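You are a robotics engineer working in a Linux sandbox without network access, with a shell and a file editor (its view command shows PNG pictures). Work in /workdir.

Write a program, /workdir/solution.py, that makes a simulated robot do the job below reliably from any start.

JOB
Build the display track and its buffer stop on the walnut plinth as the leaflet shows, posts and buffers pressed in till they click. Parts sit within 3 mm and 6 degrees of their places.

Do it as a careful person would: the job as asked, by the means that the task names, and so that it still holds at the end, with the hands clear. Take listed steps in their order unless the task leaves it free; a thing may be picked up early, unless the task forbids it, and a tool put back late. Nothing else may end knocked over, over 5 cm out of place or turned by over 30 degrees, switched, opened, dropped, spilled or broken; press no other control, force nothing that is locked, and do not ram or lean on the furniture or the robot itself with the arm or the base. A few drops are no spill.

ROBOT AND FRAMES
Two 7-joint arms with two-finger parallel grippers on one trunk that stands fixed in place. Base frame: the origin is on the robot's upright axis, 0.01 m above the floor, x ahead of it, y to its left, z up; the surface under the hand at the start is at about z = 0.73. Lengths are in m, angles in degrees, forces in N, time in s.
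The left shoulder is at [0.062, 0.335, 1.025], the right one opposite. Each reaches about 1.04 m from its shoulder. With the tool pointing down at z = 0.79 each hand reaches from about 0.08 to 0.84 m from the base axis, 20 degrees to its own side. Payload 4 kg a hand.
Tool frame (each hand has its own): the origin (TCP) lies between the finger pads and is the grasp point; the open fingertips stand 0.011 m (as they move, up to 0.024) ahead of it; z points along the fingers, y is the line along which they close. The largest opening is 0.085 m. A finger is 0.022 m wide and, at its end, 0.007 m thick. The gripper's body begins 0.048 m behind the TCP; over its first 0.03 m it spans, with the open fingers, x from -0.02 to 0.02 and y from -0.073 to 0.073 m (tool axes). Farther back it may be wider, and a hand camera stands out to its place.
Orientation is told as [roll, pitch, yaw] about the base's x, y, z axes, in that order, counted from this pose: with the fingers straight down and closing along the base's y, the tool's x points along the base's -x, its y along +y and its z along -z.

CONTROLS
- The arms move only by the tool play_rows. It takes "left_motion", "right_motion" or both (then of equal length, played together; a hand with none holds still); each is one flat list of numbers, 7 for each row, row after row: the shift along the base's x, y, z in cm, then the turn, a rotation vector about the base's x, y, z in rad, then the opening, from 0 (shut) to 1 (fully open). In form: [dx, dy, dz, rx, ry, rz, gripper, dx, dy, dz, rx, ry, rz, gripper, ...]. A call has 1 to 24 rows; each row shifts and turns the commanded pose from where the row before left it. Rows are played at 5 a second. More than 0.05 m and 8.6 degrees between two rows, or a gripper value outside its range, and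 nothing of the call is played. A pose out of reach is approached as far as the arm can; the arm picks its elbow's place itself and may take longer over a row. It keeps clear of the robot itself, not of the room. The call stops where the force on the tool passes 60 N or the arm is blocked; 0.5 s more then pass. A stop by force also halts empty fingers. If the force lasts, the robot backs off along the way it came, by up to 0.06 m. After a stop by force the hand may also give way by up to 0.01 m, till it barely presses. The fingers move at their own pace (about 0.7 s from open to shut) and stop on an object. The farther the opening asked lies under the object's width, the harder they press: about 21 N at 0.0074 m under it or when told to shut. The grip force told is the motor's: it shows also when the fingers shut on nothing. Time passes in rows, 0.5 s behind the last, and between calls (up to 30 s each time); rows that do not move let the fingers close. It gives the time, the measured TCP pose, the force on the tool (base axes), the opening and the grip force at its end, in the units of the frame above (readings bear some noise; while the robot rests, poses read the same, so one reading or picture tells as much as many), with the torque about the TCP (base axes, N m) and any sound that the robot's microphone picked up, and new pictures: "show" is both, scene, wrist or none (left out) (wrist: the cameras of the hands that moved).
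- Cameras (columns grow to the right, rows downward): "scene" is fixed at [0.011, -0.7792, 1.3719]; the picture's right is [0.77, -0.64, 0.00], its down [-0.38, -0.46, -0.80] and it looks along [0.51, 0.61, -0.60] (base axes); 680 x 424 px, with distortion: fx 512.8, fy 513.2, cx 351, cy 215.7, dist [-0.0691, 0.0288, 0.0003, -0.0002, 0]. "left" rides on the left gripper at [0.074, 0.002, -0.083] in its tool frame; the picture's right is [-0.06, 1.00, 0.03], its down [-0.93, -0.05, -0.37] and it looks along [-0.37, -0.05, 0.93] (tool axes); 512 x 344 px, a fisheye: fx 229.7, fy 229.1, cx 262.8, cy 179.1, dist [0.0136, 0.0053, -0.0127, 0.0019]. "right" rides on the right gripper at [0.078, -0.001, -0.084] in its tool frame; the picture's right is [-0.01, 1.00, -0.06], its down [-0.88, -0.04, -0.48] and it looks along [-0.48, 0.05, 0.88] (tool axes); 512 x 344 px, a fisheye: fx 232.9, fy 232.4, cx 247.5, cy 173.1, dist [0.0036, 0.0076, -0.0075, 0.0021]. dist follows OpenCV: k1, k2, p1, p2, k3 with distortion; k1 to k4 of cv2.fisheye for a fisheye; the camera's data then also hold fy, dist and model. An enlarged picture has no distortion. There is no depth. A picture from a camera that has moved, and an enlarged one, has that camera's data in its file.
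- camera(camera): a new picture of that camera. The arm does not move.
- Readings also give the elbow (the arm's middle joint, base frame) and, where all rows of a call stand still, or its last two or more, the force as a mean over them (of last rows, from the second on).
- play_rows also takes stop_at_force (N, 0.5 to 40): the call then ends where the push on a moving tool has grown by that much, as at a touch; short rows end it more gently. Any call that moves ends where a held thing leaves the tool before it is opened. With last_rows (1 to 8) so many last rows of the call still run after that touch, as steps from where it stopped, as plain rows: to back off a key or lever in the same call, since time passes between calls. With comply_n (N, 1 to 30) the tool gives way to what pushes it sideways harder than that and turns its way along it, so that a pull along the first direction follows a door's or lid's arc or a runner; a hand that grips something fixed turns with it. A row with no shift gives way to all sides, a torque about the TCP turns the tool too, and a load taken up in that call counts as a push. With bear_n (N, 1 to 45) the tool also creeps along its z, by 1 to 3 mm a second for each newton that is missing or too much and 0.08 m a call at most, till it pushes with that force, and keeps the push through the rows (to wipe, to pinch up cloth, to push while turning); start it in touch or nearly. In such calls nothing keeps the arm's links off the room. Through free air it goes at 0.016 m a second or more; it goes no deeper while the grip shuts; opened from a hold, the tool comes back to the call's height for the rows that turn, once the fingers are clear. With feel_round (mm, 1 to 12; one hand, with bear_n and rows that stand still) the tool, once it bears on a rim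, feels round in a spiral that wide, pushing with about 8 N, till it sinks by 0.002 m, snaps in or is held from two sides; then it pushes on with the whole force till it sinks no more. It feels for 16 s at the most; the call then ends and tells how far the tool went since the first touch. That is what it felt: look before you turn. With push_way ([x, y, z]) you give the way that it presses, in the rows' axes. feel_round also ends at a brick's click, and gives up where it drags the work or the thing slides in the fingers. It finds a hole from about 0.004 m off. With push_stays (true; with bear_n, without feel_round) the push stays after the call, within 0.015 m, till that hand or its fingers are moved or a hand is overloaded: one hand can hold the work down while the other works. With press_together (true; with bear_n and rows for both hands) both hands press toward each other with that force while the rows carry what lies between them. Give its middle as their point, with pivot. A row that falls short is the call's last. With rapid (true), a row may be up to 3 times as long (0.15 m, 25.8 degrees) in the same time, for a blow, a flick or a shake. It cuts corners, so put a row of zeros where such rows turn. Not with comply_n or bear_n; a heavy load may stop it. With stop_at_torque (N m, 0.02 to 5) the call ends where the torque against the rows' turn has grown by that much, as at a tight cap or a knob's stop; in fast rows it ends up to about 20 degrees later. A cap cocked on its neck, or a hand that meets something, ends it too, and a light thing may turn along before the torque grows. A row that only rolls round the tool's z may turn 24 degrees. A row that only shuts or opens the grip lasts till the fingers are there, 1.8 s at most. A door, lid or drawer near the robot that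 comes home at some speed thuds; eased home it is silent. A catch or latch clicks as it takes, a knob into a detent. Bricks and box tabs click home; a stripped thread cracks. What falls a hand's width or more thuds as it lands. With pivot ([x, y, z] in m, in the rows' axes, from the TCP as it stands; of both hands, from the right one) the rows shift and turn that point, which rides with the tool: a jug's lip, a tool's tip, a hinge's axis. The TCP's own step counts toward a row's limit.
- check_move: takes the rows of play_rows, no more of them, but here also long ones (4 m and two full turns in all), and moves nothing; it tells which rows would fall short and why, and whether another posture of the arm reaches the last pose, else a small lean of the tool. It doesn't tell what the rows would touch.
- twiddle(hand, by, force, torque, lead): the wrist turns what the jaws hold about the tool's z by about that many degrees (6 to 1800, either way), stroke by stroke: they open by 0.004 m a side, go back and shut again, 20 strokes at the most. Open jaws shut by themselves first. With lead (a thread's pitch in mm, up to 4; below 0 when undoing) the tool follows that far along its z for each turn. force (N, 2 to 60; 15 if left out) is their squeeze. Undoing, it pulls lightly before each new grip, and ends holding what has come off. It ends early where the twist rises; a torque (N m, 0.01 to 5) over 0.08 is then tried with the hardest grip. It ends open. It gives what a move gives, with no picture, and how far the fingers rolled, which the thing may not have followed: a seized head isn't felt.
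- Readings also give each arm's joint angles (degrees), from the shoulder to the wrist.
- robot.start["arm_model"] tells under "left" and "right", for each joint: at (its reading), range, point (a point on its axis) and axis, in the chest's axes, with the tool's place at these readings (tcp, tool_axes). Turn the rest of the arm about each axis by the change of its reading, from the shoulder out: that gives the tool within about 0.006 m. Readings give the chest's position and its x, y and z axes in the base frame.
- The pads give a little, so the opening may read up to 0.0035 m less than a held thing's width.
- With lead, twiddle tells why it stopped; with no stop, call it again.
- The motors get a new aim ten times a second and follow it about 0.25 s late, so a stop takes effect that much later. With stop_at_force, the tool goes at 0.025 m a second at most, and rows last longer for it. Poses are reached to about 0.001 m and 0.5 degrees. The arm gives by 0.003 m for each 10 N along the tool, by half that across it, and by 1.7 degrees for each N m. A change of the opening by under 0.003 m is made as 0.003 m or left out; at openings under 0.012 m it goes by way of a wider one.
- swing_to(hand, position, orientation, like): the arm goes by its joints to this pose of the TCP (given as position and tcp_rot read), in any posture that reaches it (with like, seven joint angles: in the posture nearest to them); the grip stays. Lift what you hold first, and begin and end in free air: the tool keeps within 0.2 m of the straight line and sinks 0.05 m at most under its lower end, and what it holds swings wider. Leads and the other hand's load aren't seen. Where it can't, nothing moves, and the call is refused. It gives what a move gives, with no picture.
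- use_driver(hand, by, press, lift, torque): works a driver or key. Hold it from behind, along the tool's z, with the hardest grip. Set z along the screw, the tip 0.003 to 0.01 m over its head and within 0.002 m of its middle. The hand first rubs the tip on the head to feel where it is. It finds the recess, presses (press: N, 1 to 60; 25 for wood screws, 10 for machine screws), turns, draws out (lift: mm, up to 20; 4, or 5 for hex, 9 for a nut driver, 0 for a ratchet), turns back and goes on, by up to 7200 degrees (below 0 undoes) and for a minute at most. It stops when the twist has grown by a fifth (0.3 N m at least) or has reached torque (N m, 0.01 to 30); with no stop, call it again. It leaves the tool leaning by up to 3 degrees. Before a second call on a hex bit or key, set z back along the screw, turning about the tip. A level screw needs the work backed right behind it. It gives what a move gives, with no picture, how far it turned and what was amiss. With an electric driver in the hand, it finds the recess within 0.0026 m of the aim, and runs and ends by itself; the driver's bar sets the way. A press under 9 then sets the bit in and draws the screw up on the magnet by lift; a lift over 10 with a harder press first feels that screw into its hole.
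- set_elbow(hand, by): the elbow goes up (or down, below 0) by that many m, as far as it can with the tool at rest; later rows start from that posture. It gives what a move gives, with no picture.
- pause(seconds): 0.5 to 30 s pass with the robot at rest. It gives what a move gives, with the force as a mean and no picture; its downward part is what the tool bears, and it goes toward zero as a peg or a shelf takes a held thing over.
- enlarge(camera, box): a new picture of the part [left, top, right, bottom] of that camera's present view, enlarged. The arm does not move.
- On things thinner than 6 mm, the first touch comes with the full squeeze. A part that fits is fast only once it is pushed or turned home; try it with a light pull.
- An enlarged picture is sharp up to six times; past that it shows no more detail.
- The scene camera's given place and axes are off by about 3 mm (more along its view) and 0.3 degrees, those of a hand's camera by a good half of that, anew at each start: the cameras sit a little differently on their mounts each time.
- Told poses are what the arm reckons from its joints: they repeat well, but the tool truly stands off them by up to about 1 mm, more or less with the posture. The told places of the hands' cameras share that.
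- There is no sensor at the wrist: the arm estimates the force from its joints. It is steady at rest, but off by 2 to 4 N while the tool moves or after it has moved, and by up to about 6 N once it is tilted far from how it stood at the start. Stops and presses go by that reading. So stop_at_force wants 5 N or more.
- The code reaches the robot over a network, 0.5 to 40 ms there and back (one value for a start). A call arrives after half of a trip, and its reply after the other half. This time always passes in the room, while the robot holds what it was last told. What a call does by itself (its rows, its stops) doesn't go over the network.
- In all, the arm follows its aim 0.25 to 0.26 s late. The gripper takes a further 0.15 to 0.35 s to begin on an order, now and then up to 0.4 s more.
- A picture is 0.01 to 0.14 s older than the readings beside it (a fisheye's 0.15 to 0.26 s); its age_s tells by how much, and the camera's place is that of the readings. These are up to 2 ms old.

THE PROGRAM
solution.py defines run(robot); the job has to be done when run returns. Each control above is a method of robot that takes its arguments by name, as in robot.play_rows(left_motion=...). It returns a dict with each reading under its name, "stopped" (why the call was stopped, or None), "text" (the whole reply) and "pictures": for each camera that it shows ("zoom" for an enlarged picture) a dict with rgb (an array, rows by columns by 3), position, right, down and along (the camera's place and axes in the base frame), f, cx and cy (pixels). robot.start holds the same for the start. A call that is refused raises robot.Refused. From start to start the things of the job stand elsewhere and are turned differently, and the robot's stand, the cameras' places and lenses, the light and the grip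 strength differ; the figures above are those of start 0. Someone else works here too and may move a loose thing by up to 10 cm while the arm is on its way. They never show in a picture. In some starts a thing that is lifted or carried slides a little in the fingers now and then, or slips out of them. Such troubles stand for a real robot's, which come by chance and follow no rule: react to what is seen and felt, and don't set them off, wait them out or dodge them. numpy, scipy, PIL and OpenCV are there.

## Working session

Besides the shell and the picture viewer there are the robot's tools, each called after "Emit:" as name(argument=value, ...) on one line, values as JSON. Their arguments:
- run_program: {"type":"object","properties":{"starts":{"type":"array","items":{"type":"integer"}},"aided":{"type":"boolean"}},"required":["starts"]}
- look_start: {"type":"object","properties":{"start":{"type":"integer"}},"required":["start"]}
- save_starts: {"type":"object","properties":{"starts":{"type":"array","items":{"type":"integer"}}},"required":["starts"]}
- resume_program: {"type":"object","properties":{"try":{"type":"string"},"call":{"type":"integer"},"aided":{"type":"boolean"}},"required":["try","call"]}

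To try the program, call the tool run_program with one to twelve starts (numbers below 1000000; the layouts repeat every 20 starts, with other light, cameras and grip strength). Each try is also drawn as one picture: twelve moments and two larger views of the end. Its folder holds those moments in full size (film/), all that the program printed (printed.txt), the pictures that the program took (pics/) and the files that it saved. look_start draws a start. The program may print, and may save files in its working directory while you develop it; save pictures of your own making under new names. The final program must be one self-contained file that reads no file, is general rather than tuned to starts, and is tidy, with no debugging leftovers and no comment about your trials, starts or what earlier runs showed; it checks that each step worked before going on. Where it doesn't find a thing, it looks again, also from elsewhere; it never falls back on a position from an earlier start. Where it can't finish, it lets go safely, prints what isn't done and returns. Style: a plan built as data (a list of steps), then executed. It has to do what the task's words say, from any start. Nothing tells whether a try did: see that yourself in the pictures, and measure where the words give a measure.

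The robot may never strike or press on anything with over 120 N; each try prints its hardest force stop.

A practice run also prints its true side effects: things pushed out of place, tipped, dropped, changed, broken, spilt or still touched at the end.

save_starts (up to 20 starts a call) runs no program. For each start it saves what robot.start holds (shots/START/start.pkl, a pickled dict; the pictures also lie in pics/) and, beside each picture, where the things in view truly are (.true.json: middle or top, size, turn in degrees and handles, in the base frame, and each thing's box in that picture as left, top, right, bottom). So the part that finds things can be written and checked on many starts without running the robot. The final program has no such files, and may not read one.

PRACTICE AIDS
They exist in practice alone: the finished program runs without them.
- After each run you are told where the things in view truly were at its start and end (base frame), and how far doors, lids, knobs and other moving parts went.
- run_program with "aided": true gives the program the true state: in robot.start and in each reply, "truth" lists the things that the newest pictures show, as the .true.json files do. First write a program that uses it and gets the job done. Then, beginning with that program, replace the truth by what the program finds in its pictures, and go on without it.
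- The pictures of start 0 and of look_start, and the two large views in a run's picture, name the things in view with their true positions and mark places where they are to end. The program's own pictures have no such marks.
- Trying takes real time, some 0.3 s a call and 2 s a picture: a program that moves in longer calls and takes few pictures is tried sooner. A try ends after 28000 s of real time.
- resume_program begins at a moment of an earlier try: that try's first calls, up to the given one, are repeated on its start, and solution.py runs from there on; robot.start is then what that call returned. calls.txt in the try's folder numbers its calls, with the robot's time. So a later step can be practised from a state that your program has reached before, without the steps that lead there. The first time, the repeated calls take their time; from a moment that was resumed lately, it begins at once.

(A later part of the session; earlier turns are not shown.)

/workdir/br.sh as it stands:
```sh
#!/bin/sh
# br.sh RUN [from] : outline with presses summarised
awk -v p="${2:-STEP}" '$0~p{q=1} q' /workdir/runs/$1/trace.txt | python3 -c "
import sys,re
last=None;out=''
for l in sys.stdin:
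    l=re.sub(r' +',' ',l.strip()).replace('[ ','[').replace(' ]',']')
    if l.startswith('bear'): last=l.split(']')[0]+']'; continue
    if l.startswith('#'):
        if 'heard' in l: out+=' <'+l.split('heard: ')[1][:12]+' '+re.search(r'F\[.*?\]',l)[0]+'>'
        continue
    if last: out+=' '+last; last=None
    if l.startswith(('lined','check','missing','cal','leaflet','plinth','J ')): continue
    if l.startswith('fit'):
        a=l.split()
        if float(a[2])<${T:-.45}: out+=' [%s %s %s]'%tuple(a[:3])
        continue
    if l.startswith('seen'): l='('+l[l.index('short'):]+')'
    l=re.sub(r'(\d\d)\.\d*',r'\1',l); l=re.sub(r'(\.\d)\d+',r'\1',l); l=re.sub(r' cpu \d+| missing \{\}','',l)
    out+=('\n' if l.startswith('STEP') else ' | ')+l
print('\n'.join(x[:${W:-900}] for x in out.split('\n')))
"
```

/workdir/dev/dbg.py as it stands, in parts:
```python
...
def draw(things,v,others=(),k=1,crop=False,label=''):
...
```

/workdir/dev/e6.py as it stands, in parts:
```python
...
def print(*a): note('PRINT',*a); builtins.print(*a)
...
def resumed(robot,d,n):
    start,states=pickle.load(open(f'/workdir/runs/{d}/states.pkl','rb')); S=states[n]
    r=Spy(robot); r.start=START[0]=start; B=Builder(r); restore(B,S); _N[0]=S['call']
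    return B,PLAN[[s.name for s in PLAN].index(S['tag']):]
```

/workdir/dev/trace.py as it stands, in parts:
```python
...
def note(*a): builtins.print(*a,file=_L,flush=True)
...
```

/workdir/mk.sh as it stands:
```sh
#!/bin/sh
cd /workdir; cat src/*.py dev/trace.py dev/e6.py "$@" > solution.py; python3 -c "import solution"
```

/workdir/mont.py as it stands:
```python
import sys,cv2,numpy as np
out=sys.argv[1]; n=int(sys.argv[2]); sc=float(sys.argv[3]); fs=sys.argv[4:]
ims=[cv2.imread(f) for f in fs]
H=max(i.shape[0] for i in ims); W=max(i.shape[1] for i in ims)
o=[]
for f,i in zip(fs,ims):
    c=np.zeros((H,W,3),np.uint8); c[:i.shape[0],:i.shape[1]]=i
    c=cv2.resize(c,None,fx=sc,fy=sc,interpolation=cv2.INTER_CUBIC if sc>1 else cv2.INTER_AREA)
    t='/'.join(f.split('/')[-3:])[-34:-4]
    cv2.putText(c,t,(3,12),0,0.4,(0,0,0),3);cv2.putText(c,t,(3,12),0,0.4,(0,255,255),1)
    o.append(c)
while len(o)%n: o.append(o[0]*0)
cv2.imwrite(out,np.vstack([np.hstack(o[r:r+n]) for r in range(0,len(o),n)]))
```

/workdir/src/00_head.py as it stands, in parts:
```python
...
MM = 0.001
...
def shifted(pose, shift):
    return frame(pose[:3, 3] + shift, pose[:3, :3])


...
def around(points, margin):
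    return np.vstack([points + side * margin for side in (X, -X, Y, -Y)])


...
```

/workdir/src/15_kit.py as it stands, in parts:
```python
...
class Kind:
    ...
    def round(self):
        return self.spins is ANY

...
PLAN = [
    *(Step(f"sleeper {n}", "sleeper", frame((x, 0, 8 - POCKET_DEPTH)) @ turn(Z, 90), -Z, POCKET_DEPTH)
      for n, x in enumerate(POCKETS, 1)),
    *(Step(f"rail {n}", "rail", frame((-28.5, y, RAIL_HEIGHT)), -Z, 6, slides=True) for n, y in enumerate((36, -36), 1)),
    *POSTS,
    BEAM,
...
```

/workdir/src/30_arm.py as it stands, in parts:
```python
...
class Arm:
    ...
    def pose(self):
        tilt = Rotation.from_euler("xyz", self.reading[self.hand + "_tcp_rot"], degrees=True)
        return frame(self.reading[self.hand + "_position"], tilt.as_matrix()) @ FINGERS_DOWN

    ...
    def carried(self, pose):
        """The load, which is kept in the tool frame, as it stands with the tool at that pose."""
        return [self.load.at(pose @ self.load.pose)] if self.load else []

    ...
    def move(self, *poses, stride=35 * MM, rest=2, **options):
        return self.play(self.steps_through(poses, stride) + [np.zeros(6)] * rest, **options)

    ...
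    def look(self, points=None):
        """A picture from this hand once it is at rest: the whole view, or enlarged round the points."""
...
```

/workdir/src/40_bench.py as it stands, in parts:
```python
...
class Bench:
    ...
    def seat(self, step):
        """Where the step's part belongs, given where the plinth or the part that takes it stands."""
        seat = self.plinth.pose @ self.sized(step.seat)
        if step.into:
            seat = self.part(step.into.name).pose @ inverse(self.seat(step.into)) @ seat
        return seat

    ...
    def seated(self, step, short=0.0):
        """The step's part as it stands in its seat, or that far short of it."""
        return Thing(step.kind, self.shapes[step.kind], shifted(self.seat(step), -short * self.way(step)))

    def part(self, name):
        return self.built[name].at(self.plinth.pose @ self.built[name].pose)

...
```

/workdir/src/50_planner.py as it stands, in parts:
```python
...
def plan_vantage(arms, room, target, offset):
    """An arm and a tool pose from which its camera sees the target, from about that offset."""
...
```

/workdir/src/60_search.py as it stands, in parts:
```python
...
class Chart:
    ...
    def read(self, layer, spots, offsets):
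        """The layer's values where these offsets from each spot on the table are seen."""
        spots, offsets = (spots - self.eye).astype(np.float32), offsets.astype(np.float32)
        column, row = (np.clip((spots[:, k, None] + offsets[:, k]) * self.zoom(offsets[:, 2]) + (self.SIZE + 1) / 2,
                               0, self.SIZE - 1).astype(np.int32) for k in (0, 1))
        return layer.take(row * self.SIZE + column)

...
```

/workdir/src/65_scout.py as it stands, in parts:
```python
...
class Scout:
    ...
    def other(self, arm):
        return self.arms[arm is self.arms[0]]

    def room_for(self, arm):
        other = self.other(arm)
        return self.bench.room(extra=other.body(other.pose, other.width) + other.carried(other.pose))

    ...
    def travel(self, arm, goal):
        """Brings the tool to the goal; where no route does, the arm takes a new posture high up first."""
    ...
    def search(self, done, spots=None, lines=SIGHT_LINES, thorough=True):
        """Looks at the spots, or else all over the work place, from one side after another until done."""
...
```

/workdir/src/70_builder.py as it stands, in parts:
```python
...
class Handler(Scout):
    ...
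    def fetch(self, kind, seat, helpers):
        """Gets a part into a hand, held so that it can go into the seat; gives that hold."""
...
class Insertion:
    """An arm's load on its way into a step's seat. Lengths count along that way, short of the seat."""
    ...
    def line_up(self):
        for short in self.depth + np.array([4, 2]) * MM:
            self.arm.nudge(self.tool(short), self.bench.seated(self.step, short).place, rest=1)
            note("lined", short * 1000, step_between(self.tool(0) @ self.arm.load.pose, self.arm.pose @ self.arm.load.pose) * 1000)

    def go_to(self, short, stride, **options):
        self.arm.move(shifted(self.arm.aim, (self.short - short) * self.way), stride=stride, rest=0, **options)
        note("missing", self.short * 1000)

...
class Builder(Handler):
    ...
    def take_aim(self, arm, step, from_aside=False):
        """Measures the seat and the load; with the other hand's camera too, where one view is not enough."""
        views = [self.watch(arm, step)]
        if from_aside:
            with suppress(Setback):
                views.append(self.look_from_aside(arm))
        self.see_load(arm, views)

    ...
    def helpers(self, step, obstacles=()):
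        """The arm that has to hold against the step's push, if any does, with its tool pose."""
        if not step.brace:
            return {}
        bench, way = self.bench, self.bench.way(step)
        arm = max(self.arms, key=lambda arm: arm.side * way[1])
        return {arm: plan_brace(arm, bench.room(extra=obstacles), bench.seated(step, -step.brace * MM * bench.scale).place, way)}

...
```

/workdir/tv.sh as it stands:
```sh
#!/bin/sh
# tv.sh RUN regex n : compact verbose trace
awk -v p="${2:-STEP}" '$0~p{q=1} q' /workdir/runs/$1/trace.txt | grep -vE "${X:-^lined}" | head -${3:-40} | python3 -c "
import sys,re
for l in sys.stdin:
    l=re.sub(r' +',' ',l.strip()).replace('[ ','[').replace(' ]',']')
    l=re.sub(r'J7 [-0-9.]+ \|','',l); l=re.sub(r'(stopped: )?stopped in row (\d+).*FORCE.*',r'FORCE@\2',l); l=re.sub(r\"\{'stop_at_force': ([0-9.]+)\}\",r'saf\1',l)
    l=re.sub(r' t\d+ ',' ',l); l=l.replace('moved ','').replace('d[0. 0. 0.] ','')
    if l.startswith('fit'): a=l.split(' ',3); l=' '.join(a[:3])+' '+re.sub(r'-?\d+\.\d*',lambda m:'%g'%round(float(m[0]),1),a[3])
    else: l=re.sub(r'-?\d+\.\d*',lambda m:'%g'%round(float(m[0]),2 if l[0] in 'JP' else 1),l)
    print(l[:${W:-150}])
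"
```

Emit:
run_program(starts=[115,116,117,118,119,120])

```text
start 115: the program ran to its end; ended at 1153 s after 851 calls; force stops 0; side effects: none; picture: runs/032_start115/film.png
truly, at the start (base frame, m): walnut track plinth middle [0.624, -0.014, 0.74], turned -82.0 degrees; oak sleeper middle [0.512, 0.261, 0.738], turned -107.0 degrees; oak sleeper middle [0.541, 0.314, 0.738], turned -74.0 degrees; oak sleeper middle [0.752, 0.383, 0.738], turned -177.0 degrees; oak sleeper middle [0.794, 0.214, 0.738], turned -101.0 degrees; oak sleeper middle [0.51, 0.382, 0.738], turned 144.0 degrees; oak sleeper middle [0.544, -0.4, 0.738], turned -88.0 degrees; black rail middle [0.49, -0.052, 0.745], turned -85.0 degrees; black rail middle [0.524, -0.042, 0.745], turned -85.0 degrees; red stop beam middle [0.662, 0.368, 0.737], turned 98.0 degrees; brass stop lantern middle [0.468, -0.239, 0.748], turned -154.0 degrees; buffer stop post middle [0.57, -0.256, 0.772], turned 100.0 degrees; buffer stop post middle [0.621, -0.247, 0.772], turned 100.0 degrees; black buffer middle [0.754, -0.432, 0.738], turned -34.0 degrees; black buffer middle [0.781, -0.258, 0.738], turned -47.0 degrees; grooved rail holder middle [0.507, -0.044, 0.736], turned -85.0 degrees
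truly, at the end (base frame, m): walnut track plinth middle [0.632, -0.027, 0.74], turned -85.0 degrees; oak sleeper middle [0.62, 0.103, 0.752], turned -85.0 degrees; oak sleeper middle [0.627, 0.021, 0.752], turned 95.0 degrees; oak sleeper middle [0.624, 0.062, 0.752], turned 95.0 degrees; oak sleeper middle [0.639, -0.101, 0.752], turned -85.0 degrees; oak sleeper middle [0.635, -0.06, 0.752], turned -85.0 degrees; oak sleeper middle [0.631, -0.02, 0.752], turned -85.0 degrees; black rail middle [0.596, -0.003, 0.762], turned 95.0 degrees; black rail middle [0.663, 0.003, 0.762], turned 95.0 degrees; red stop beam middle [0.641, -0.142, 0.805], turned -174.0 degrees; brass stop lantern middle [0.468, -0.239, 0.748], turned -154.0 degrees; buffer stop post middle [0.595, -0.156, 0.776], turned -85.0 degrees; buffer stop post middle [0.691, -0.147, 0.777], turned -85.0 degrees; black buffer middle [0.508, 0.076, 0.738], turned -131.0 degrees; black buffer middle [0.781, -0.258, 0.738], turned -47.0 degrees; black pin cap middle [0.493, 0.519, 0.738], turned -124.0 degrees
buffer 1: the buffer sits askew in the fingers
buffer 1: the buffer sits askew in the fingers
buffer 1: the buffer sits askew in the fingers
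buffer 1: the buffer sits askew in the fingers
buffer 1: there is no room to hold against the push
buffer 1: there is no room to hold against the push
Stopped: buffer 1 failed 6 times. Not done: buffer 1, buffer 2, lantern.

start 116: the program ran to its end; ended at 2202 s after 1872 calls; force stops 0; side effects: none; picture: runs/032_start116/film.png
truly, at the start (base frame, m): walnut track plinth middle [0.625, 0.082, 0.75], turned -76.0 degrees; oak sleeper middle [0.455, 0.174, 0.748], turned 180.0 degrees; oak sleeper middle [0.437, 0.315, 0.748], turned -88.0 degrees; oak sleeper middle [0.424, 0.395, 0.748], turned 85.0 degrees; oak sleeper middle [0.549, 0.263, 0.748], turned 104.0 degrees; oak sleeper middle [0.537, 0.461, 0.748], turned 138.0 degrees; oak sleeper middle [0.648, 0.355, 0.748], turned 83.0 degrees; black rail middle [0.474, -0.034, 0.755], turned -68.0 degrees; black rail middle [0.507, -0.02, 0.755], turned -68.0 degrees; red stop beam middle [0.572, -0.357, 0.747], turned 48.0 degrees; brass stop lantern middle [0.609, -0.226, 0.758], turned 172.0 degrees; buffer stop post middle [0.69, -0.265, 0.783], turned 108.0 degrees; buffer stop post middle [0.741, -0.248, 0.783], turned 108.0 degrees; black buffer middle [0.567, -0.189, 0.748], turned -29.0 degrees; black buffer middle [0.575, -0.26, 0.749], turned -22.0 degrees; grooved rail holder middle [0.491, -0.027, 0.747], turned -68.0 degrees
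truly, at the end (base frame, m): walnut track plinth middle [0.618, 0.099, 0.75], turned -74.0 degrees; oak sleeper middle [0.628, 0.066, 0.763], turned -74.0 degrees; oak sleeper middle [0.58, 0.227, 0.763], turned -74.0 degrees; oak sleeper middle [0.592, 0.187, 0.763], turned 106.0 degrees; oak sleeper middle [0.604, 0.146, 0.763], turned 106.0 degrees; oak sleeper middle [0.639, 0.026, 0.763], turned 106.0 degrees; oak sleeper middle [0.616, 0.106, 0.763], turned 106.0 degrees; black rail middle [0.577, 0.116, 0.773], turned -74.0 degrees; black rail middle [0.643, 0.135, 0.773], turned -74.0 degrees; red stop beam middle [0.488, 0.061, 0.747], turned 140.0 degrees; brass stop lantern middle [0.609, -0.226, 0.758], turned 172.0 degrees; buffer stop post middle [0.7, -0.009, 0.787], turned -74.0 degrees; buffer stop post middle [0.605, -0.037, 0.787], turned -74.0 degrees; black buffer middle [0.51, 0.043, 0.758], turned -118.0 degrees; black buffer middle [0.467, 0.079, 0.763], turned -158.0 degrees; black pin cap middle [0.356, 0.515, 0.748], turned -72.0 degrees
buffer 2: the plinth is no longer where it was
buffer 2: the buffer slipped out of the fingers
buffer 2: no buffer was found
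buffer 2: no buffer was found
buffer 2: no buffer was found
buffer 2: no buffer was found
Stopped: buffer 2 failed 6 times. Not done: buffer 2, lantern.

start 117: the program ran to its end; ended at 850 s after 641 calls; force stops 0; side effects: none; picture: runs/032_start117/film.png
truly, at the start (base frame, m): walnut track plinth middle [0.563, 0.113, 0.752], turned -76.0 degrees; oak sleeper middle [0.631, 0.367, 0.75], turned 85.0 degrees; oak sleeper middle [0.402, 0.36, 0.75], turned 99.0 degrees; oak sleeper middle [0.495, -0.133, 0.75], turned -155.0 degrees; oak sleeper middle [0.513, 0.414, 0.75], turned -178.0 degrees; oak sleeper middle [0.51, 0.314, 0.75], turned -82.0 degrees; oak sleeper middle [0.63, 0.538, 0.75], turned -9.0 degrees; black rail middle [0.432, 0.05, 0.756], turned -76.0 degrees; black rail middle [0.466, 0.059, 0.756], turned -76.0 degrees; red stop beam middle [0.41, 0.462, 0.749], turned 86.0 degrees; brass stop lantern middle [0.82, -0.099, 0.76], turned -66.0 degrees; buffer stop post middle [0.671, -0.154, 0.784], turned 84.0 degrees; buffer stop post middle [0.723, -0.16, 0.784], turned 84.0 degrees; black buffer middle [0.47, -0.184, 0.75], turned -88.0 degrees; black buffer middle [0.832, -0.151, 0.75], turned 34.0 degrees; grooved rail holder middle [0.449, 0.055, 0.748], turned -76.0 degrees
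truly, at the end (base frame, m): walnut track plinth middle [0.562, 0.119, 0.752], turned -78.0 degrees; oak sleeper middle [0.578, 0.046, 0.764], turned -78.0 degrees; oak sleeper middle [0.534, 0.247, 0.764], turned -78.0 degrees; oak sleeper middle [0.57, 0.086, 0.764], turned -78.0 degrees; oak sleeper middle [0.552, 0.167, 0.764], turned 102.0 degrees; oak sleeper middle [0.543, 0.207, 0.764], turned -78.0 degrees; oak sleeper middle [0.561, 0.126, 0.764], turned 102.0 degrees; black rail middle [0.524, 0.137, 0.774], turned -78.0 degrees; black rail middle [0.59, 0.151, 0.774], turned -77.0 degrees; red stop beam middle [0.492, -0.137, 0.753], turned -167.0 degrees; brass stop lantern middle [0.82, -0.099, 0.76], turned -66.0 degrees; buffer stop post middle [0.636, 0.008, 0.788], turned -78.0 degrees; buffer stop post middle [0.541, -0.013, 0.788], turned -78.0 degrees; black buffer middle [0.516, -0.117, 0.753], turned 170.0 degrees; black buffer middle [0.832, -0.151, 0.75], turned 34.0 degrees; black pin cap middle [0.351, 0.617, 0.75], turned -134.0 degrees
beam: the right hand has no free way
beam: the beam does not settle
buffer 1: there is no room to hold against the push
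buffer 1: there is no room to hold against the push
buffer 1: there is no room to hold against the push
buffer 1: there is no room to hold against the push
buffer 1: there is no room to hold against the push
buffer 1: there is no room to hold against the push
Stopped: buffer 1 failed 6 times. Not done: buffer 1, buffer 2, lantern.

start 118: the program ran to its end; ended at 831 s after 607 calls; force stops 0; side effects: none; picture: runs/032_start118/film.png
truly, at the start (base frame, m): walnut track plinth middle [0.485, 0.13, 0.752], turned -86.0 degrees; oak sleeper middle [0.402, -0.147, 0.75], turned -16.0 degrees; oak sleeper middle [0.482, 0.5, 0.75], turned -74.0 degrees; oak sleeper middle [0.663, 0.46, 0.75], turned 19.0 degrees; oak sleeper middle [0.528, 0.4, 0.75], turned 104.0 degrees; oak sleeper middle [0.384, 0.609, 0.75], turned 32.0 degrees; oak sleeper middle [0.296, 0.494, 0.75], turned -137.0 degrees; black rail middle [0.359, 0.05, 0.757], turned -86.0 degrees; black rail middle [0.395, 0.052, 0.757], turned -86.0 degrees; red stop beam middle [0.388, 0.367, 0.749], turned -14.0 degrees; brass stop lantern middle [0.688, -0.213, 0.76], turned -15.0 degrees; buffer stop post middle [0.509, -0.116, 0.785], turned 109.0 degrees; buffer stop post middle [0.559, -0.099, 0.785], turned 109.0 degrees; black buffer middle [0.658, -0.235, 0.75], turned -42.0 degrees; black buffer middle [0.359, -0.142, 0.75], turned -66.0 degrees; grooved rail holder middle [0.377, 0.051, 0.748], turned -86.0 degrees
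truly, at the end (base frame, m): walnut track plinth middle [0.485, 0.13, 0.752], turned -86.0 degrees; oak sleeper middle [0.488, 0.096, 0.764], turned 94.0 degrees; oak sleeper middle [0.482, 0.179, 0.764], turned 94.0 degrees; oak sleeper middle [0.491, 0.055, 0.764], turned -86.0 degrees; oak sleeper middle [0.479, 0.22, 0.764], turned 94.0 degrees; oak sleeper middle [0.485, 0.138, 0.764], turned 94.0 degrees; oak sleeper middle [0.476, 0.261, 0.764], turned -86.0 degrees; black rail middle [0.45, 0.154, 0.775], turned -86.0 degrees; black rail middle [0.517, 0.157, 0.775], turned -86.0 degrees; red stop beam middle [0.493, 0.014, 0.817], turned -176.0 degrees; brass stop lantern middle [0.493, 0.014, 0.836], turned 169.0 degrees; buffer stop post middle [0.446, 0.001, 0.788], turned -86.0 degrees; buffer stop post middle [0.543, 0.008, 0.788], turned -86.0 degrees; black buffer middle [0.464, 0.023, 0.817], turned 7.0 degrees; black buffer middle [0.521, 0.027, 0.817], turned -178.0 degrees; black pin cap middle [0.236, 0.643, 0.75], turned -45.0 degrees
rail 2: the rail is not in its seat

start 119: the program ran to its end; ended at 838 s after 574 calls; force stops 0; side effects: none; picture: runs/032_start119/film.png
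truly, at the start (base frame, m): walnut track plinth middle [0.495, -0.182, 0.752], turned -104.0 degrees; oak sleeper middle [0.458, 0.118, 0.75], turned 50.0 degrees; oak sleeper middle [0.62, 0.205, 0.75], turned 53.0 degrees; oak sleeper middle [0.495, 0.23, 0.75], turned -16.0 degrees; oak sleeper middle [0.628, 0.059, 0.75], turned -103.0 degrees; oak sleeper middle [0.742, 0.116, 0.75], turned -22.0 degrees; oak sleeper middle [0.624, 0.148, 0.75], turned -102.0 degrees; black rail middle [0.346, -0.12, 0.757], turned -95.0 degrees; black rail middle [0.384, -0.123, 0.757], turned -95.0 degrees; red stop beam middle [0.273, -0.487, 0.749], turned 91.0 degrees; brass stop lantern middle [0.329, -0.512, 0.761], turned 140.0 degrees; buffer stop post middle [0.404, -0.438, 0.787], turned 104.0 degrees; buffer stop post middle [0.459, -0.425, 0.787], turned 104.0 degrees; black buffer middle [0.33, -0.302, 0.75], turned -94.0 degrees; black buffer middle [0.56, -0.547, 0.75], turned -27.0 degrees; buffer parts holder middle [0.438, -0.459, 0.75], turned -76.0 degrees
truly, at the end (base frame, m): walnut track plinth middle [0.495, -0.182, 0.752], turned -104.0 degrees; oak sleeper middle [0.529, -0.044, 0.766], turned 77.0 degrees; oak sleeper middle [0.487, -0.217, 0.766], turned 76.0 degrees; oak sleeper middle [0.498, -0.174, 0.766], turned -104.0 degrees; oak sleeper middle [0.519, -0.087, 0.766], turned -103.0 degrees; oak sleeper middle [0.476, -0.261, 0.766], turned -104.0 degrees; oak sleeper middle [0.508, -0.13, 0.766], turned -104.0 degrees; black rail middle [0.467, -0.145, 0.777], turned -104.0 degrees; black rail middle [0.538, -0.162, 0.777], turned -104.0 degrees; red stop beam middle [0.466, -0.303, 0.822], turned 166.0 degrees; brass stop lantern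 middle [0.467, -0.303, 0.843], turned -24.0 degrees; buffer stop post middle [0.412, -0.301, 0.791], turned -104.0 degrees; buffer stop post middle [0.515, -0.326, 0.791], turned -104.0 degrees; black buffer middle [0.499, -0.299, 0.822], turned 165.0 degrees; black buffer middle [0.44, -0.285, 0.822], turned 167.0 degrees; buffer parts holder middle [0.437, -0.459, 0.75], turned -76.0 degrees
beam: the beam slipped out of the fingers

start 120: the program ran to its end; ended at 768 s after 560 calls; force stops 0; side effects: none; picture: runs/032_start120/film.png
truly, at the start (base frame, m): walnut track plinth middle [0.501, -0.116, 0.741], turned -98.0 degrees; oak sleeper middle [0.406, 0.111, 0.738], turned -100.0 degrees; oak sleeper middle [0.481, 0.221, 0.738], turned -37.0 degrees; oak sleeper middle [0.532, 0.307, 0.738], turned 94.0 degrees; oak sleeper middle [0.369, 0.214, 0.738], turned 47.0 degrees; oak sleeper middle [0.399, 0.286, 0.738], turned 75.0 degrees; oak sleeper middle [0.722, 0.139, 0.738], turned 98.0 degrees; black rail middle [0.365, -0.056, 0.746], turned -98.0 degrees; black rail middle [0.404, -0.067, 0.746], turned -98.0 degrees; red stop beam middle [0.385, -0.458, 0.737], turned -43.0 degrees; brass stop lantern middle [0.708, -0.364, 0.75], turned -35.0 degrees; buffer stop post middle [0.49, -0.368, 0.777], turned 78.0 degrees; buffer stop post middle [0.548, -0.38, 0.777], turned 78.0 degrees; black buffer middle [0.432, -0.333, 0.738], turned -47.0 degrees; black buffer middle [0.344, -0.275, 0.738], turned -134.0 degrees; buffer parts holder middle [0.513, -0.403, 0.738], turned -102.0 degrees
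truly, at the end (base frame, m): walnut track plinth middle [0.501, -0.116, 0.741], turned -98.0 degrees; oak sleeper middle [0.51, -0.062, 0.754], turned -98.0 degrees; oak sleeper middle [0.523, 0.03, 0.754], turned -99.0 degrees; oak sleeper middle [0.489, -0.2, 0.754], turned -98.0 degrees; oak sleeper middle [0.503, -0.108, 0.754], turned 81.0 degrees; oak sleeper middle [0.516, -0.016, 0.754], turned 82.0 degrees; oak sleeper middle [0.496, -0.154, 0.754], turned -98.0 degrees; black rail middle [0.544, -0.092, 0.766], turned -99.0 degrees; black rail middle [0.469, -0.08, 0.766], turned -98.0 degrees; red stop beam middle [0.483, -0.245, 0.813], turned 172.0 degrees; brass stop lantern middle [0.483, -0.245, 0.835], turned 47.0 degrees; buffer stop post middle [0.426, -0.248, 0.781], turned -98.0 degrees; buffer stop post middle [0.535, -0.264, 0.781], turned -98.0 degrees; black buffer middle [0.453, -0.229, 0.813], turned 172.0 degrees; black buffer middle [0.516, -0.238, 0.813], turned -8.0 degrees; walnut piston crosshead middle [0.373, 0.587, 0.751], turned -60.0 degrees
```

```bash
cd /workdir && W=700 ./br.sh 032_start115 "STEP beam" | head -5; W=800 ./br.sh 032_start116 "STEP beam" | head -5;  W=900 ./br.sh 032_start117 "STEP beam" | head -6
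```

```text
STEP beam call 335 state 10 | PLAN beam at [662 367 737] up [-0. 1. -0.0] left lean 1 c51 -> right lean 15 c13 MEET [576 1.2 805] [fit92 beam 0.43] | (short 1.7 off 2.5) [fit120 beam 0.17] [fit122 beam 0.18] | (short 0.3 off 0.7)
STEP buffer 1 call 383 state 11 | PLAN buffer at [755 -430 738] up [0.9 -0. 0.1] right lean 4 c2 -> right lean 4 c7 STOP [515 187 743] [0. -78 0.] | FOUND state 12 | PLAN buffer at [511 187 737] up [0.9 0. 0.1] left lean 4 c5 -> left lean 15 c14 | peg in 0.4 | peg in 0.6 | peg in 0.8 bear [0.43 0.78 -0.23] [fit147 buffer 0.28] [fit148 buffer 0.29] [fit149 buffer 0.32] | PRINT buffer 1: the buffer sits askew in the fingers
STEP buffer 1 call 513 state 13 missing {'buffer': 1} | FOUND state 14 | PLAN buffer at [522 -145 738] up [0.9 0. 0.1] left lean 20 c25 -> left lean 30 c28 | peg in 0.6 | peg in 0.8 [fit167 work 0.39] [fit168 work 0.41] | peg in 0.6 bear [-0.86 -2.69 -3.26] [fit175 buffer 0.22] [fit176 buffer 0.24] [fit177 buffer 0.23] | PRINT buffer 1: the buffer sits askew in the fingers
STEP buffer 1 call 612 state 15 missing {'buffer': 1} | FOUND state 16 | PLAN buffer at [507 68 738] up [0.9 0.0 0.1] left lean 5 c5 -> left lean 15 c18 | peg in 0.5 | peg in 0.9 [fit196 work 0.41] | peg in 0.8 bear [2.03 -2.27 -1.63] [fit204 buffer 0.21] [fit205 buffer 0.26] [fit206 buffer 0.25] | PRINT buffer 1: the buffer sits askew in the fingers

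STEP beam call 328 state 10 | PLAN beam at [571 -357 746] up [0. 1. 0.0] right lean 1 c58 -> left lean 15 c7 MEET [575 -12 815] [fit104 beam 0.41] | (short 2.1 off 2.7) [fit106 work 0.41] [fit107 work 0.41] [fit116 beam 0.14] [fit118 beam 0.16] | (short -0.0 off 0.7)
STEP buffer 1 call 385 state 11 | PLAN buffer at [565 -189 747] up [0.9 0. 0.1] left lean 4 c12 -> left lean 15 c10 | peg in 1.0 | peg in 1.4 <snap F[11.4 -28.6 6.4]> bear [-0.36 3. 0.] bear [0.4 0. -0.3] [fit143 beam 0.44] | (short 0.5 off 0.4)
STEP buffer 2 call 488 state 12 | PLAN buffer at [574 -260 748] up [0.9 -0. 0.1] right lean 4 c2 -> right lean 4 c4 STOP [485 91 753] [0. -78 0.] | FOUND state 13 | PLAN buffer at [480 92 747] up [0.9 0. 0.1] left lean 11 c7 -> left lean 0 c8 [fit149 beam 0.00] [fit158 beam 0.00] | peg in 1.0 [fit163 beam 0.00] | peg in 1.3 bear [1.72 -5.08 0.15] [fit166 work 0.16] [fit168 beam 0.00] [fit169 buffer 0.21] [fit170 buffer 0.39] | peg in 4.4 bear [1.8 -1.07 0.27] [fit172 work 0.14] [fit173 work 0.20] [fit174 beam 0.17] | PRINT buffer 2: the plinth is no longer where it was | PRINT buffer 2: the buffer slipped out of the fingers
STEP buffer 2 call 659 state 14 missing {'buffer': 1} | NO ROUTE left [640 147 977] [176 -4.7 -29] [494 679 977] [176 -4.6 -29] | PRINT buffer 2: no buffer was found

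STEP beam call 347 state 10 | PLAN beam at [411 463 750] up [-0.0 1. 0.0] left lean 15 c64 -> right lean 0 c0 MEET [439 350 817] | NO ROUTE right [545 -18 865] [179 0.1 103] [320 -500 982] [180 0. 90] | PRINT beam: the right hand has no free way
STEP beam call 355 state 11 | PLAN beam at [411 463 750] up [-0.0 1. 0.0] left lean 15 c64 -> right lean 0 c0 MEET [438 351 817] [fit95 beam 0.02] [fit96 beam 0.01] | FOUND state 12 | PLAN beam at [357 450 750] up [-0. 1. 0.0] left lean 15 c64 -> right lean 0 c0 MEET [438 351 817] [fit106 beam 0.42] [fit114 beam 0.44] | (short 4.0 off 1.6) | (short 3.5 off 1.5) [fit138 beam 0.39] | (short 3.4 off 2.0) [fit143 beam 0.34] | (short 3.9 off 2.2) [fit164 beam 0.38] | (short 3.2 off 1.9) | PRINT beam: the beam does not settle
STEP beam call 456 state 13 | PLAN beam at [588 -4.1 819] up [-0. 0. 1.] right lean 0 c0 -> right lean 0 c0 [fit179 beam 0.40] [fit181 beam 0.35] | (short 0.5 off 0.8)
STEP buffer 1 call 475 state 14 | PLAN buffer at [467 -181 750] up [0.9 -0. 0.1] left lean 4 c10 -> left lean 15 c10 [fit183 buffer 0.32] | PLAN buffer at [471 -184 750] up [0.9 0. 0.1] left lean 4 c10 -> left lean 15 c10 | peg in 0.5 | peg in 1.4 bear [-1.66 1. -1.08] | peg in 3.6 bear [-1.4 2.7 -1.17] [fit204 work 0.18] | PRINT buffer 1: there is no room to hold against the push
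STEP buffer 1 call 617 state 15 missing {'buffer': 1} | PRINT buffer 1: there is no room to hold against the push
```

```bash
cd /workdir && X='^lined|check|^bear|r n[0-9]* d' ./tv.sh 032_start115 "PLAN buffer at .511" 48 | sed -n '12,48p' | cut -c1-110; grep "^seen" runs/032_start115/trace.txt | tail -4 | cut -c1-100
```

```text
fit129 buffer 0.74 [0.1 -0.6 0.1] [-0 -0 0.6]
#418 l n4 d[0.7 0.7 -18.3] -> [663.2 -78.8 820.1] F[-0.1 0.3 0.3] w18.1 g25.7 
fit130 work 0.69 [-0.2 -0.6 -0.8] [-0.3 0.2 -0]
fit131 beam 0.90 [0.1 -0 0.1] [-0.4 -0 0]
fit132 work 0.69 [2.4 -0.8 -0.4] [-0.5 -0.1 -0.3]
fit133 buffer 0.72 [-0.2 -1 1.7] [-0.4 -0.1 -0.3]
#430 l n2 d[-0.7 -3 -1.4] -> [662.5 -82.4 818.9] F[0 0.3 1.2] w18.1 g25.8 
#431 l n2 d[0.3 -1.4 -0.1] -> [662.6 -83.6 818.9] F[-0.1 0.3 1.1] w18.1 g26.1 
#432 l n7 d[1 -6.6 0.1] saf6 -> [663.4 -86.5 819] F[-0.9 2.1 1.1] w18.1 g25.9  FORCE@7
missing 7.7
#433 l n2 -> [663.4 -86.5 818.9] F[-0.6 2 1.1] w18.1 g26.7 
fit134 work 0.68 [0.2 0.2 -0.9] [-0.1 0.2 -0]
fit135 beam 0.92 [-0.1 0.1 0] [0.3 0.1 -0.2]
fit136 buffer 0.81 [0.1 0.3 -0.8] [0.3 0 0.3]
peg in 0.4
#435 l n24 d[0.1 -1 0] -> [662.4 -87.3 819.3] F[-1.4 3.6 0.9] w18.1 g25.9 
#436 l n2 d[0.3 -2 0] saf6 -> [662.7 -87.7 819.5] F[-1.4 4.7 0.9] w18.1 g26.1 
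missing 6.9
#437 l n2 -> [662.7 -87.8 819.5] F[-1.5 4.7 0.9] w18.1 g25.6 
fit137 work 0.70 [-0.3 -0.2 -0.2] [0.1 0.3 0.1]
fit138 beam 0.92 [-0.2 -0 0.1] [0.1 -0 0]
fit139 buffer 0.81 [-0.2 0.5 -0.3] [-0 -0 0.1]
peg in 0.7
#439 l n24 d[0.1 -1 0] -> [662.8 -89 819.5] F[-1.9 5.1 2.4] w18.1 g25.8 
#440 l n2 d[0.3 -2 0] saf6 -> [663.7 -89.5 819.8] F[-3.3 7.1 3.3] w18.1 g26.2 
missing 5.9
#441 l n2 -> [663.7 -89.5 819.8] F[-3.2 6.9 3.1] w18.1 g26.2 
fit140 work 0.67 [0.7 -1.2 0.2] [0.3 0.6 -0.2]
fit141 beam 0.92 [-0 -0 0.1] [-0.1 -0.1 -0.1]
fit142 buffer 0.81 [0.1 -0.1 -0.2] [-0.4 -0.1 -0]
peg in 0.9
#444 l n1 d[0.3 -2 -0] -> [664.1 -89.6 819.9] F[-3.9 9.4 3.8] w18.1 g26.1 
#446 l n1 d[-0.1 -2 -0.1] -> [664.2 -90.6 819.4] F[-4.9 10.7 3.5] w18.1 g26 
#448 l n1 d[-0.1 -2 0.5] -> [664 -90.9 819.3] F[-5.6 11.6 3.1] w18.1 g26.2 
#450 l n1 d[0.1 -2 0.7] -> [664.2 -91.7 819.1] F[-6.2 13.8 2.4] w18.1 g26.4 
#452 l n1 d[-0 -2 1] -> [664.5 -92.4 819.2] F[-6.4 15.8 1.9] w18.4 g26 
#454 l n1 d[-0.3 -2.1 1] -> [664.5 -92.7 819.5] F[-5.8 16.9 1.2] w18.4 g25.5 
seen post 1 [ 0.98 -0.73  1.14] [ 0.32 -0.19 -0.07] short 1.1 off 1.3
seen post 2 [-0.61 -0.17 -0.42] [-0.3  -0.05 -0.  ] short -0.4 off 0.7
seen beam [0.88 0.27 1.66] [-0.08  1.95 -0.21] short 1.7 off 2.5
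seen beam [0.11 0.1  0.33] [ 0.85 -0.37 -0.16] short 0.3 off 0.7
```

```bash
cd /workdir && d=runs/032_start115; python3 mont.py /tmp/m.png 2 1 $d/f132.jpg $d/f133.jpg $d/f140.jpg $d/f147.jpg
```

```text
(no output)
```

View /tmp/m.png

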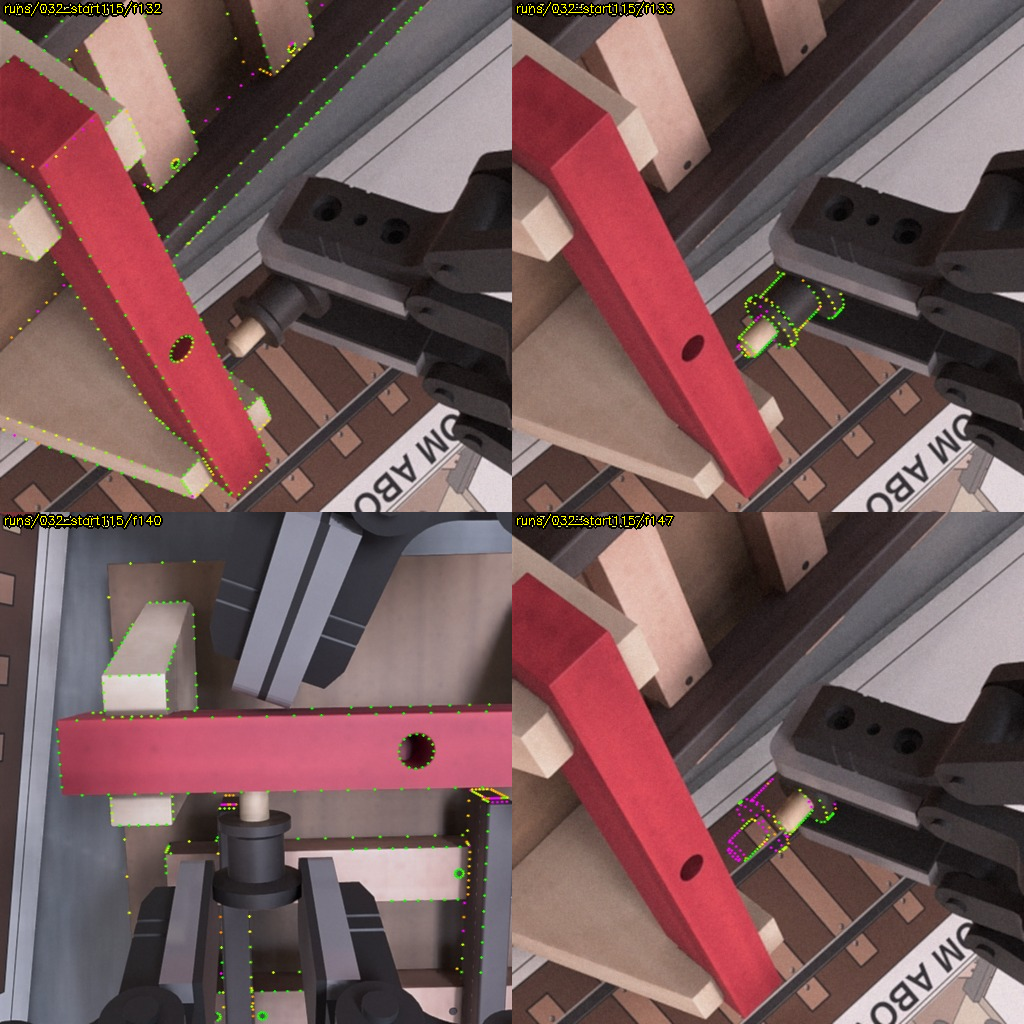

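```bash
cd /workdir && cat > dev/aim.py <<'E'
import sys,glob,re,numpy as np
np.set_printoptions(precision=1,suppress=True)
V=lambda s:np.array(s.split(),float)
for d in sorted(sum((glob.glob(f'/workdir/runs/{a}*') for a in sys.argv[1:]),[])):
    L=open(d+'/trace.txt').read().split('\n'); step=''
    for i,l in enumerate(L):
        if l.startswith('STEP'): step=l[5:13]
        if step.startswith('buffer') and l.startswith('lined') and L[i-2].startswith('lined'):
            h=L[i-1].split()[2]; p0=V(re.search(r'-> \[(.*?)\]',L[i-1])[1])
            fb=[x for x in L[i-30:i] if ' buffer ' in x and 'fit' in x][-1]; fw=[x for x in L[i-30:i] if ' work ' in x][-1]
            pegs=[];snap=None
            for k,x in enumerate(L[i:i+200]):
                if x.startswith('peg'): pegs.append(round(float(x.split()[2]),1))
                if x.startswith(('PRINT','STEP')) or k>3 and x.startswith('lined'): break
                if 'snap' in x:
                    m=[y for y in L[i+k+1:i+k+12] if y.startswith('  #') and y.split()[2]==h][:4][-1]
                    snap=(V(re.search(r'-> \[(.*?)\]',m)[1])-p0, abs(V(re.search(r'F\[(.*?)\]',x)[1])[1])); break
            print(d[-12:],step,'aside moved',V(re.search(r'\[(.*?)\]',fb)[1]),'work',V(re.search(r'\[(.*?)\]',fw)[1]),pegs,snap)
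E
python3 dev/aim.py 029 030 031 032
```

```text
029_start109 buffer 1 aside moved [ 0.4 -0.7  0.5] work [ 0.5 -0.2  0.8] [1.2, 2.3] (array([  0.2, -11.2,   1.3]), np.float64(9.5))
029_start109 buffer 2 aside moved [-0.1  0.1 -0.2] work [0.3 0.1 0.3] [1.5] (array([-0.6, -9.3,  0.6]), np.float64(28.9))
030_start110 buffer 2 aside moved [ 0.2 -0.4  0.6] work [-0.6  0.   0.1] [3.5] (array([-2.5, 10.2, -1.2]), np.float64(21.9))
031_start112 buffer 2 aside moved [0.1 0.2 0.6] work [-0.5 -1.  -0.4] [1.5, 1.9] (array([ -0.6, -13.6,  -0.4]), np.float64(26.1))
032_start115 buffer 1 aside moved [-0.2 -1.   1.7] work [ 2.4 -0.8 -0.4] [0.4, 0.7, 0.9] None
032_start115 buffer 1 aside moved [-0.2 -0.2  1. ] work [ 1.2 -1.3  1.1] [0.6, 0.9, 0.6] None
032_start115 buffer 1 aside moved [-0.2 -0.4  1.4] work [ 1.9 -1.5  0.3] [0.5, 0.9, 0.9] None
032_start115 buffer 1 aside moved [-0.  -0.5  0.4] work [0.9 0.6 2.5] [0.7, 0.7, 0.6] None
032_start116 buffer 1 aside moved [-0.   0.2 -0.2] work [-0.1  0.2 -0.2] [1.0, 1.5] (array([  2.6, -12.1,   0.3]), np.float64(28.6))
032_start116 buffer 2 aside moved [-0.5 -0.1 -0.2] work [ 0.   0.6 -0.8] [1.1, 1.4, 4.4] None
032_start117 buffer 1 aside moved [-0.3 -0.  -0.8] work [-3.   0.6 -0.4] [0.5, 1.5, 3.6] None
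032_start118 buffer 1 aside moved [ 0.1 -0.2 -0.1] work [-0.1  0.2 -1. ] [2.6] (array([ 0.1, -9.3, -0.3]), np.float64(7.0))
032_start118 buffer 2 aside moved [-0.  -0.1  0.6] work [-1.3 -0.8 -1.6] [1.2, 1.8] (array([  0.6, -10.8,  -1.1]), np.float64(17.0))
032_start119 buffer 1 aside moved [-0.1 -0.6 -0.3] work [0.1 0.9 0.7] [3.5] (array([ -3.5, -10.8,   0.4]), np.float64(7.6))
032_start119 buffer 2 aside moved [ 0.1 -0.4  0.3] work [ 0.3 -0.1 -0.1] [4.4] (array([ -2.4, -11.1,   0.7]), np.float64(4.4))
032_start120 buffer 1 aside moved [-0.1  0.1  0.5] work [1.2 0.9 0.6] [1.3, 2.1] (array([ -2. , -11.7,   0.7]), np.float64(18.8))
032_start120 buffer 2 aside moved [ 0.2  0.1 -0.8] work [0.8 0.7 0.3] [2.1, 3.6] (array([ -1.5, -14.1,   0.3]), np.float64(7.5))
```

```bash
cd /workdir && cat > /tmp/x.py <<'E'
def run(robot):
    B,steps=resumed(robot,'032_start115',11); step=steps[0]; b=B.bench
    hold=B.fetch(step.kind,b.seat(step),B.helpers(step)); arm=hold.arm; I=Insertion(b,step,hold); o=B.other(arm)
    B.travel(arm, shifted(I.tool(I.depth + 7 * MM), 18 * MM * Z)); B.take_aim(arm,step)
    arm.move(I.tool(I.depth + 7 * MM), stride=10 * MM); B.take_aim(arm,step,True); I.line_up()
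    ims=[]
    def snap(t,a):
        v=a.look(around(b.seated(step,6*MM).corners,3*MM)); im=draw([],v); ims.append(cv2.resize(im,(340,340)))
        ims.append(cv2.resize(draw([b.part('beam'),*arm.carried(arm.pose)],v,label=t),(340,340)))
        r=robot.camera(camera=a.hand)
        note('X truth',t,[(x['name'][-6:],x['centre'],x.get('yaw'),x.get('tilt'),x['size']) for x in r['truth'] if x['name'] in('black buffer','red stop beam')])
        note('X belief',b.part('beam').middle*1000,arm.carried(arm.pose)[0].middle*1000,b.scale)
    P=b.seated(step).place; side=b.plinth.pose[:3,1]; side=side*-np.sign(side[0])
    _,tool=plan_vantage([o],B.room_for(o),P,.23*side-.03*I.way+.09*Z); B.travel(o,tool)
    snap('lined',o)
    I.go_to(4*MM,MM,stop_at_force=6); snap('touch',o); snap('touch',arm)
    cv2.imwrite('x.png',np.vstack([np.hstack(ims[::2]),np.hstack(ims[1::2])]))
E
./mk.sh /tmp/x.py
```

```text
(no output)
```

Emit:
resume_program(try="032_start115", call=383, aided=true)

```text
start 115: the program crashed; ended at 576 s after 23 calls; force stops 0; side effects: none; picture: runs/033_start115/film.png
truly, at the start (base frame, m): walnut track plinth middle [0.624, -0.014, 0.74], turned -82.0 degrees; oak sleeper middle [0.512, 0.261, 0.738], turned -107.0 degrees; oak sleeper middle [0.541, 0.314, 0.738], turned -74.0 degrees; oak sleeper middle [0.752, 0.383, 0.738], turned -177.0 degrees; oak sleeper middle [0.794, 0.214, 0.738], turned -101.0 degrees; oak sleeper middle [0.51, 0.382, 0.738], turned 144.0 degrees; oak sleeper middle [0.544, -0.4, 0.738], turned -88.0 degrees; black rail middle [0.49, -0.052, 0.745], turned -85.0 degrees; black rail middle [0.524, -0.042, 0.745], turned -85.0 degrees; red stop beam middle [0.662, 0.368, 0.737], turned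 98.0 degrees; brass stop lantern middle [0.468, -0.239, 0.748], turned -154.0 degrees; buffer stop post middle [0.57, -0.256, 0.772], turned 100.0 degrees; buffer stop post middle [0.621, -0.247, 0.772], turned 100.0 degrees; black buffer middle [0.754, -0.432, 0.738], turned -34.0 degrees; black buffer middle [0.781, -0.258, 0.738], turned -47.0 degrees; grooved rail holder middle [0.507, -0.044, 0.736], turned -85.0 degrees
truly, at the end (base frame, m): walnut track plinth middle [0.625, -0.015, 0.74], turned -82.0 degrees; oak sleeper middle [0.606, 0.114, 0.752], turned -82.0 degrees; oak sleeper middle [0.618, 0.032, 0.752], turned 98.0 degrees; oak sleeper middle [0.612, 0.073, 0.752], turned 98.0 degrees; oak sleeper middle [0.635, -0.089, 0.752], turned -82.0 degrees; oak sleeper middle [0.629, -0.049, 0.752], turned -82.0 degrees; oak sleeper middle [0.623, -0.008, 0.752], turned -82.0 degrees; black rail middle [0.588, 0.006, 0.762], turned 98.0 degrees; black rail middle [0.654, 0.016, 0.762], turned 98.0 degrees; red stop beam middle [0.641, -0.129, 0.805], turned -172.0 degrees; brass stop lantern middle [0.468, -0.239, 0.748], turned -154.0 degrees; buffer stop post middle [0.594, -0.145, 0.776], turned -82.0 degrees; buffer stop post middle [0.69, -0.132, 0.776], turned -82.0 degrees; black buffer middle [0.511, 0.188, 0.738], turned -47.0 degrees; black buffer middle [0.781, -0.258, 0.738], turned -47.0 degrees; black pin cap middle [0.493, 0.519, 0.738], turned -124.0 degrees
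Traceback (most recent call last):
  File "solution.py", line 2523, in run
    hold=B.fetch(step.kind,b.seat(step),B.helpers(step)); arm=hold.arm; I=Insertion(b,step,hold); o=B.other(arm)
  File "solution.py", line 2082, in fetch
    parts = self.find_parts(kind)
  File "solution.py", line 2499, in find_parts
    if _N[0]!=n: note('FOUND state',len(STATES)); state(B,CUR[0].name)
                                                          ^^^^^^^^^^^
AttributeError: 'NoneType' object has no attribute 'name'
```

```bash
cd /workdir && grep "^X" runs/033_start115/trace.txt | cut -c1-260 | head -4
```

```text
(no output)
```

View /workdir/runs/033_start115/x.png

```text
The path /workdir/runs/033_start115/x.png does not exist. Please provide a valid path.
```

```bash
cd /workdir && python3 - <<'E'
s=open('dev/e6.py').read()
if 'CUR[0]=PLAN' not in s:
    s=s.replace("    return B,PLAN[[s.name","    CUR[0]=PLAN[[s.name for s in PLAN].index(S['tag'])]\n    return B,PLAN[[s.name"); open('dev/e6.py','w').write(s)
E
./mk.sh /tmp/x.py
```

```text
(no output)
```

Emit:
resume_program(try="032_start115", call=383, aided=true)

```text
start 115: the program ran to its end; ended at 616 s after 53 calls; force stops 0; side effects: tk buffer1 is still touched; picture: runs/034_start115/film.png
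truly, at the start (base frame, m): walnut track plinth middle [0.624, -0.014, 0.74], turned -82.0 degrees; oak sleeper middle [0.512, 0.261, 0.738], turned -107.0 degrees; oak sleeper middle [0.541, 0.314, 0.738], turned -74.0 degrees; oak sleeper middle [0.752, 0.383, 0.738], turned -177.0 degrees; oak sleeper middle [0.794, 0.214, 0.738], turned -101.0 degrees; oak sleeper middle [0.51, 0.382, 0.738], turned 144.0 degrees; oak sleeper middle [0.544, -0.4, 0.738], turned -88.0 degrees; black rail middle [0.49, -0.052, 0.745], turned -85.0 degrees; black rail middle [0.524, -0.042, 0.745], turned -85.0 degrees; red stop beam middle [0.662, 0.368, 0.737], turned 98.0 degrees; brass stop lantern middle [0.468, -0.239, 0.748], turned -154.0 degrees; buffer stop post middle [0.57, -0.256, 0.772], turned 100.0 degrees; buffer stop post middle [0.621, -0.247, 0.772], turned 100.0 degrees; black buffer middle [0.754, -0.432, 0.738], turned -34.0 degrees; black buffer middle [0.781, -0.258, 0.738], turned -47.0 degrees; grooved rail holder middle [0.507, -0.044, 0.736], turned -85.0 degrees
truly, at the end (base frame, m): walnut track plinth middle [0.625, -0.016, 0.74], turned -82.0 degrees; oak sleeper middle [0.607, 0.113, 0.752], turned -82.0 degrees; oak sleeper middle [0.618, 0.032, 0.752], turned 98.0 degrees; oak sleeper middle [0.612, 0.073, 0.752], turned 98.0 degrees; oak sleeper middle [0.635, -0.09, 0.752], turned -82.0 degrees; oak sleeper middle [0.629, -0.049, 0.752], turned -82.0 degrees; oak sleeper middle [0.624, -0.009, 0.752], turned -82.0 degrees; black rail middle [0.588, 0.006, 0.762], turned 98.0 degrees; black rail middle [0.654, 0.015, 0.762], turned 98.0 degrees; red stop beam middle [0.641, -0.131, 0.805], turned -172.0 degrees; brass stop lantern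 middle [0.468, -0.239, 0.748], turned -154.0 degrees; buffer stop post middle [0.594, -0.146, 0.776], turned -82.0 degrees; buffer stop post middle [0.69, -0.133, 0.776], turned -82.0 degrees; black buffer middle [0.667, -0.109, 0.804], turned -177.0 degrees; black buffer middle [0.781, -0.258, 0.738], turned -47.0 degrees; display track leaflet middle [0.824, -0.023, 0.859], turned -92.0 degrees
```

```bash
cd /workdir && d=$(ls -d runs/*_start115 | tail -1); echo $d; grep "^X" $d/trace.txt | cut -c1-260 | head -4; cp $d/x.png /tmp/m.png
```

```text
runs/034_start115
X truth lined [('p beam', [0.641, -0.129, 0.805], -172.0, 90, [0.123, 0.021, 0.013]), ('buffer', [0.666, -0.105, 0.803], -178.0, 91, [0.019, 0.019, 0.025]), ('buffer', [0.781, -0.258, 0.738], -47.0, 79, [0.019, 0.019, 0.025])]
X belief [ 641.12 -129.75  805.08] [ 666.08 -104.8   804.92] 0.9330477922583182
X truth touch [('p beam', [0.641, -0.131, 0.805], -172.0, 90, [0.123, 0.021, 0.013]), ('buffer', [0.667, -0.109, 0.804], -177.0, 91, [0.019, 0.019, 0.025]), ('buffer', [0.781, -0.258, 0.738], -47.0, 79, [0.019, 0.019, 0.025])]
X belief [ 641.12 -129.75  805.08] [ 667.21 -109.04  804.85] 0.9330477922583182
```

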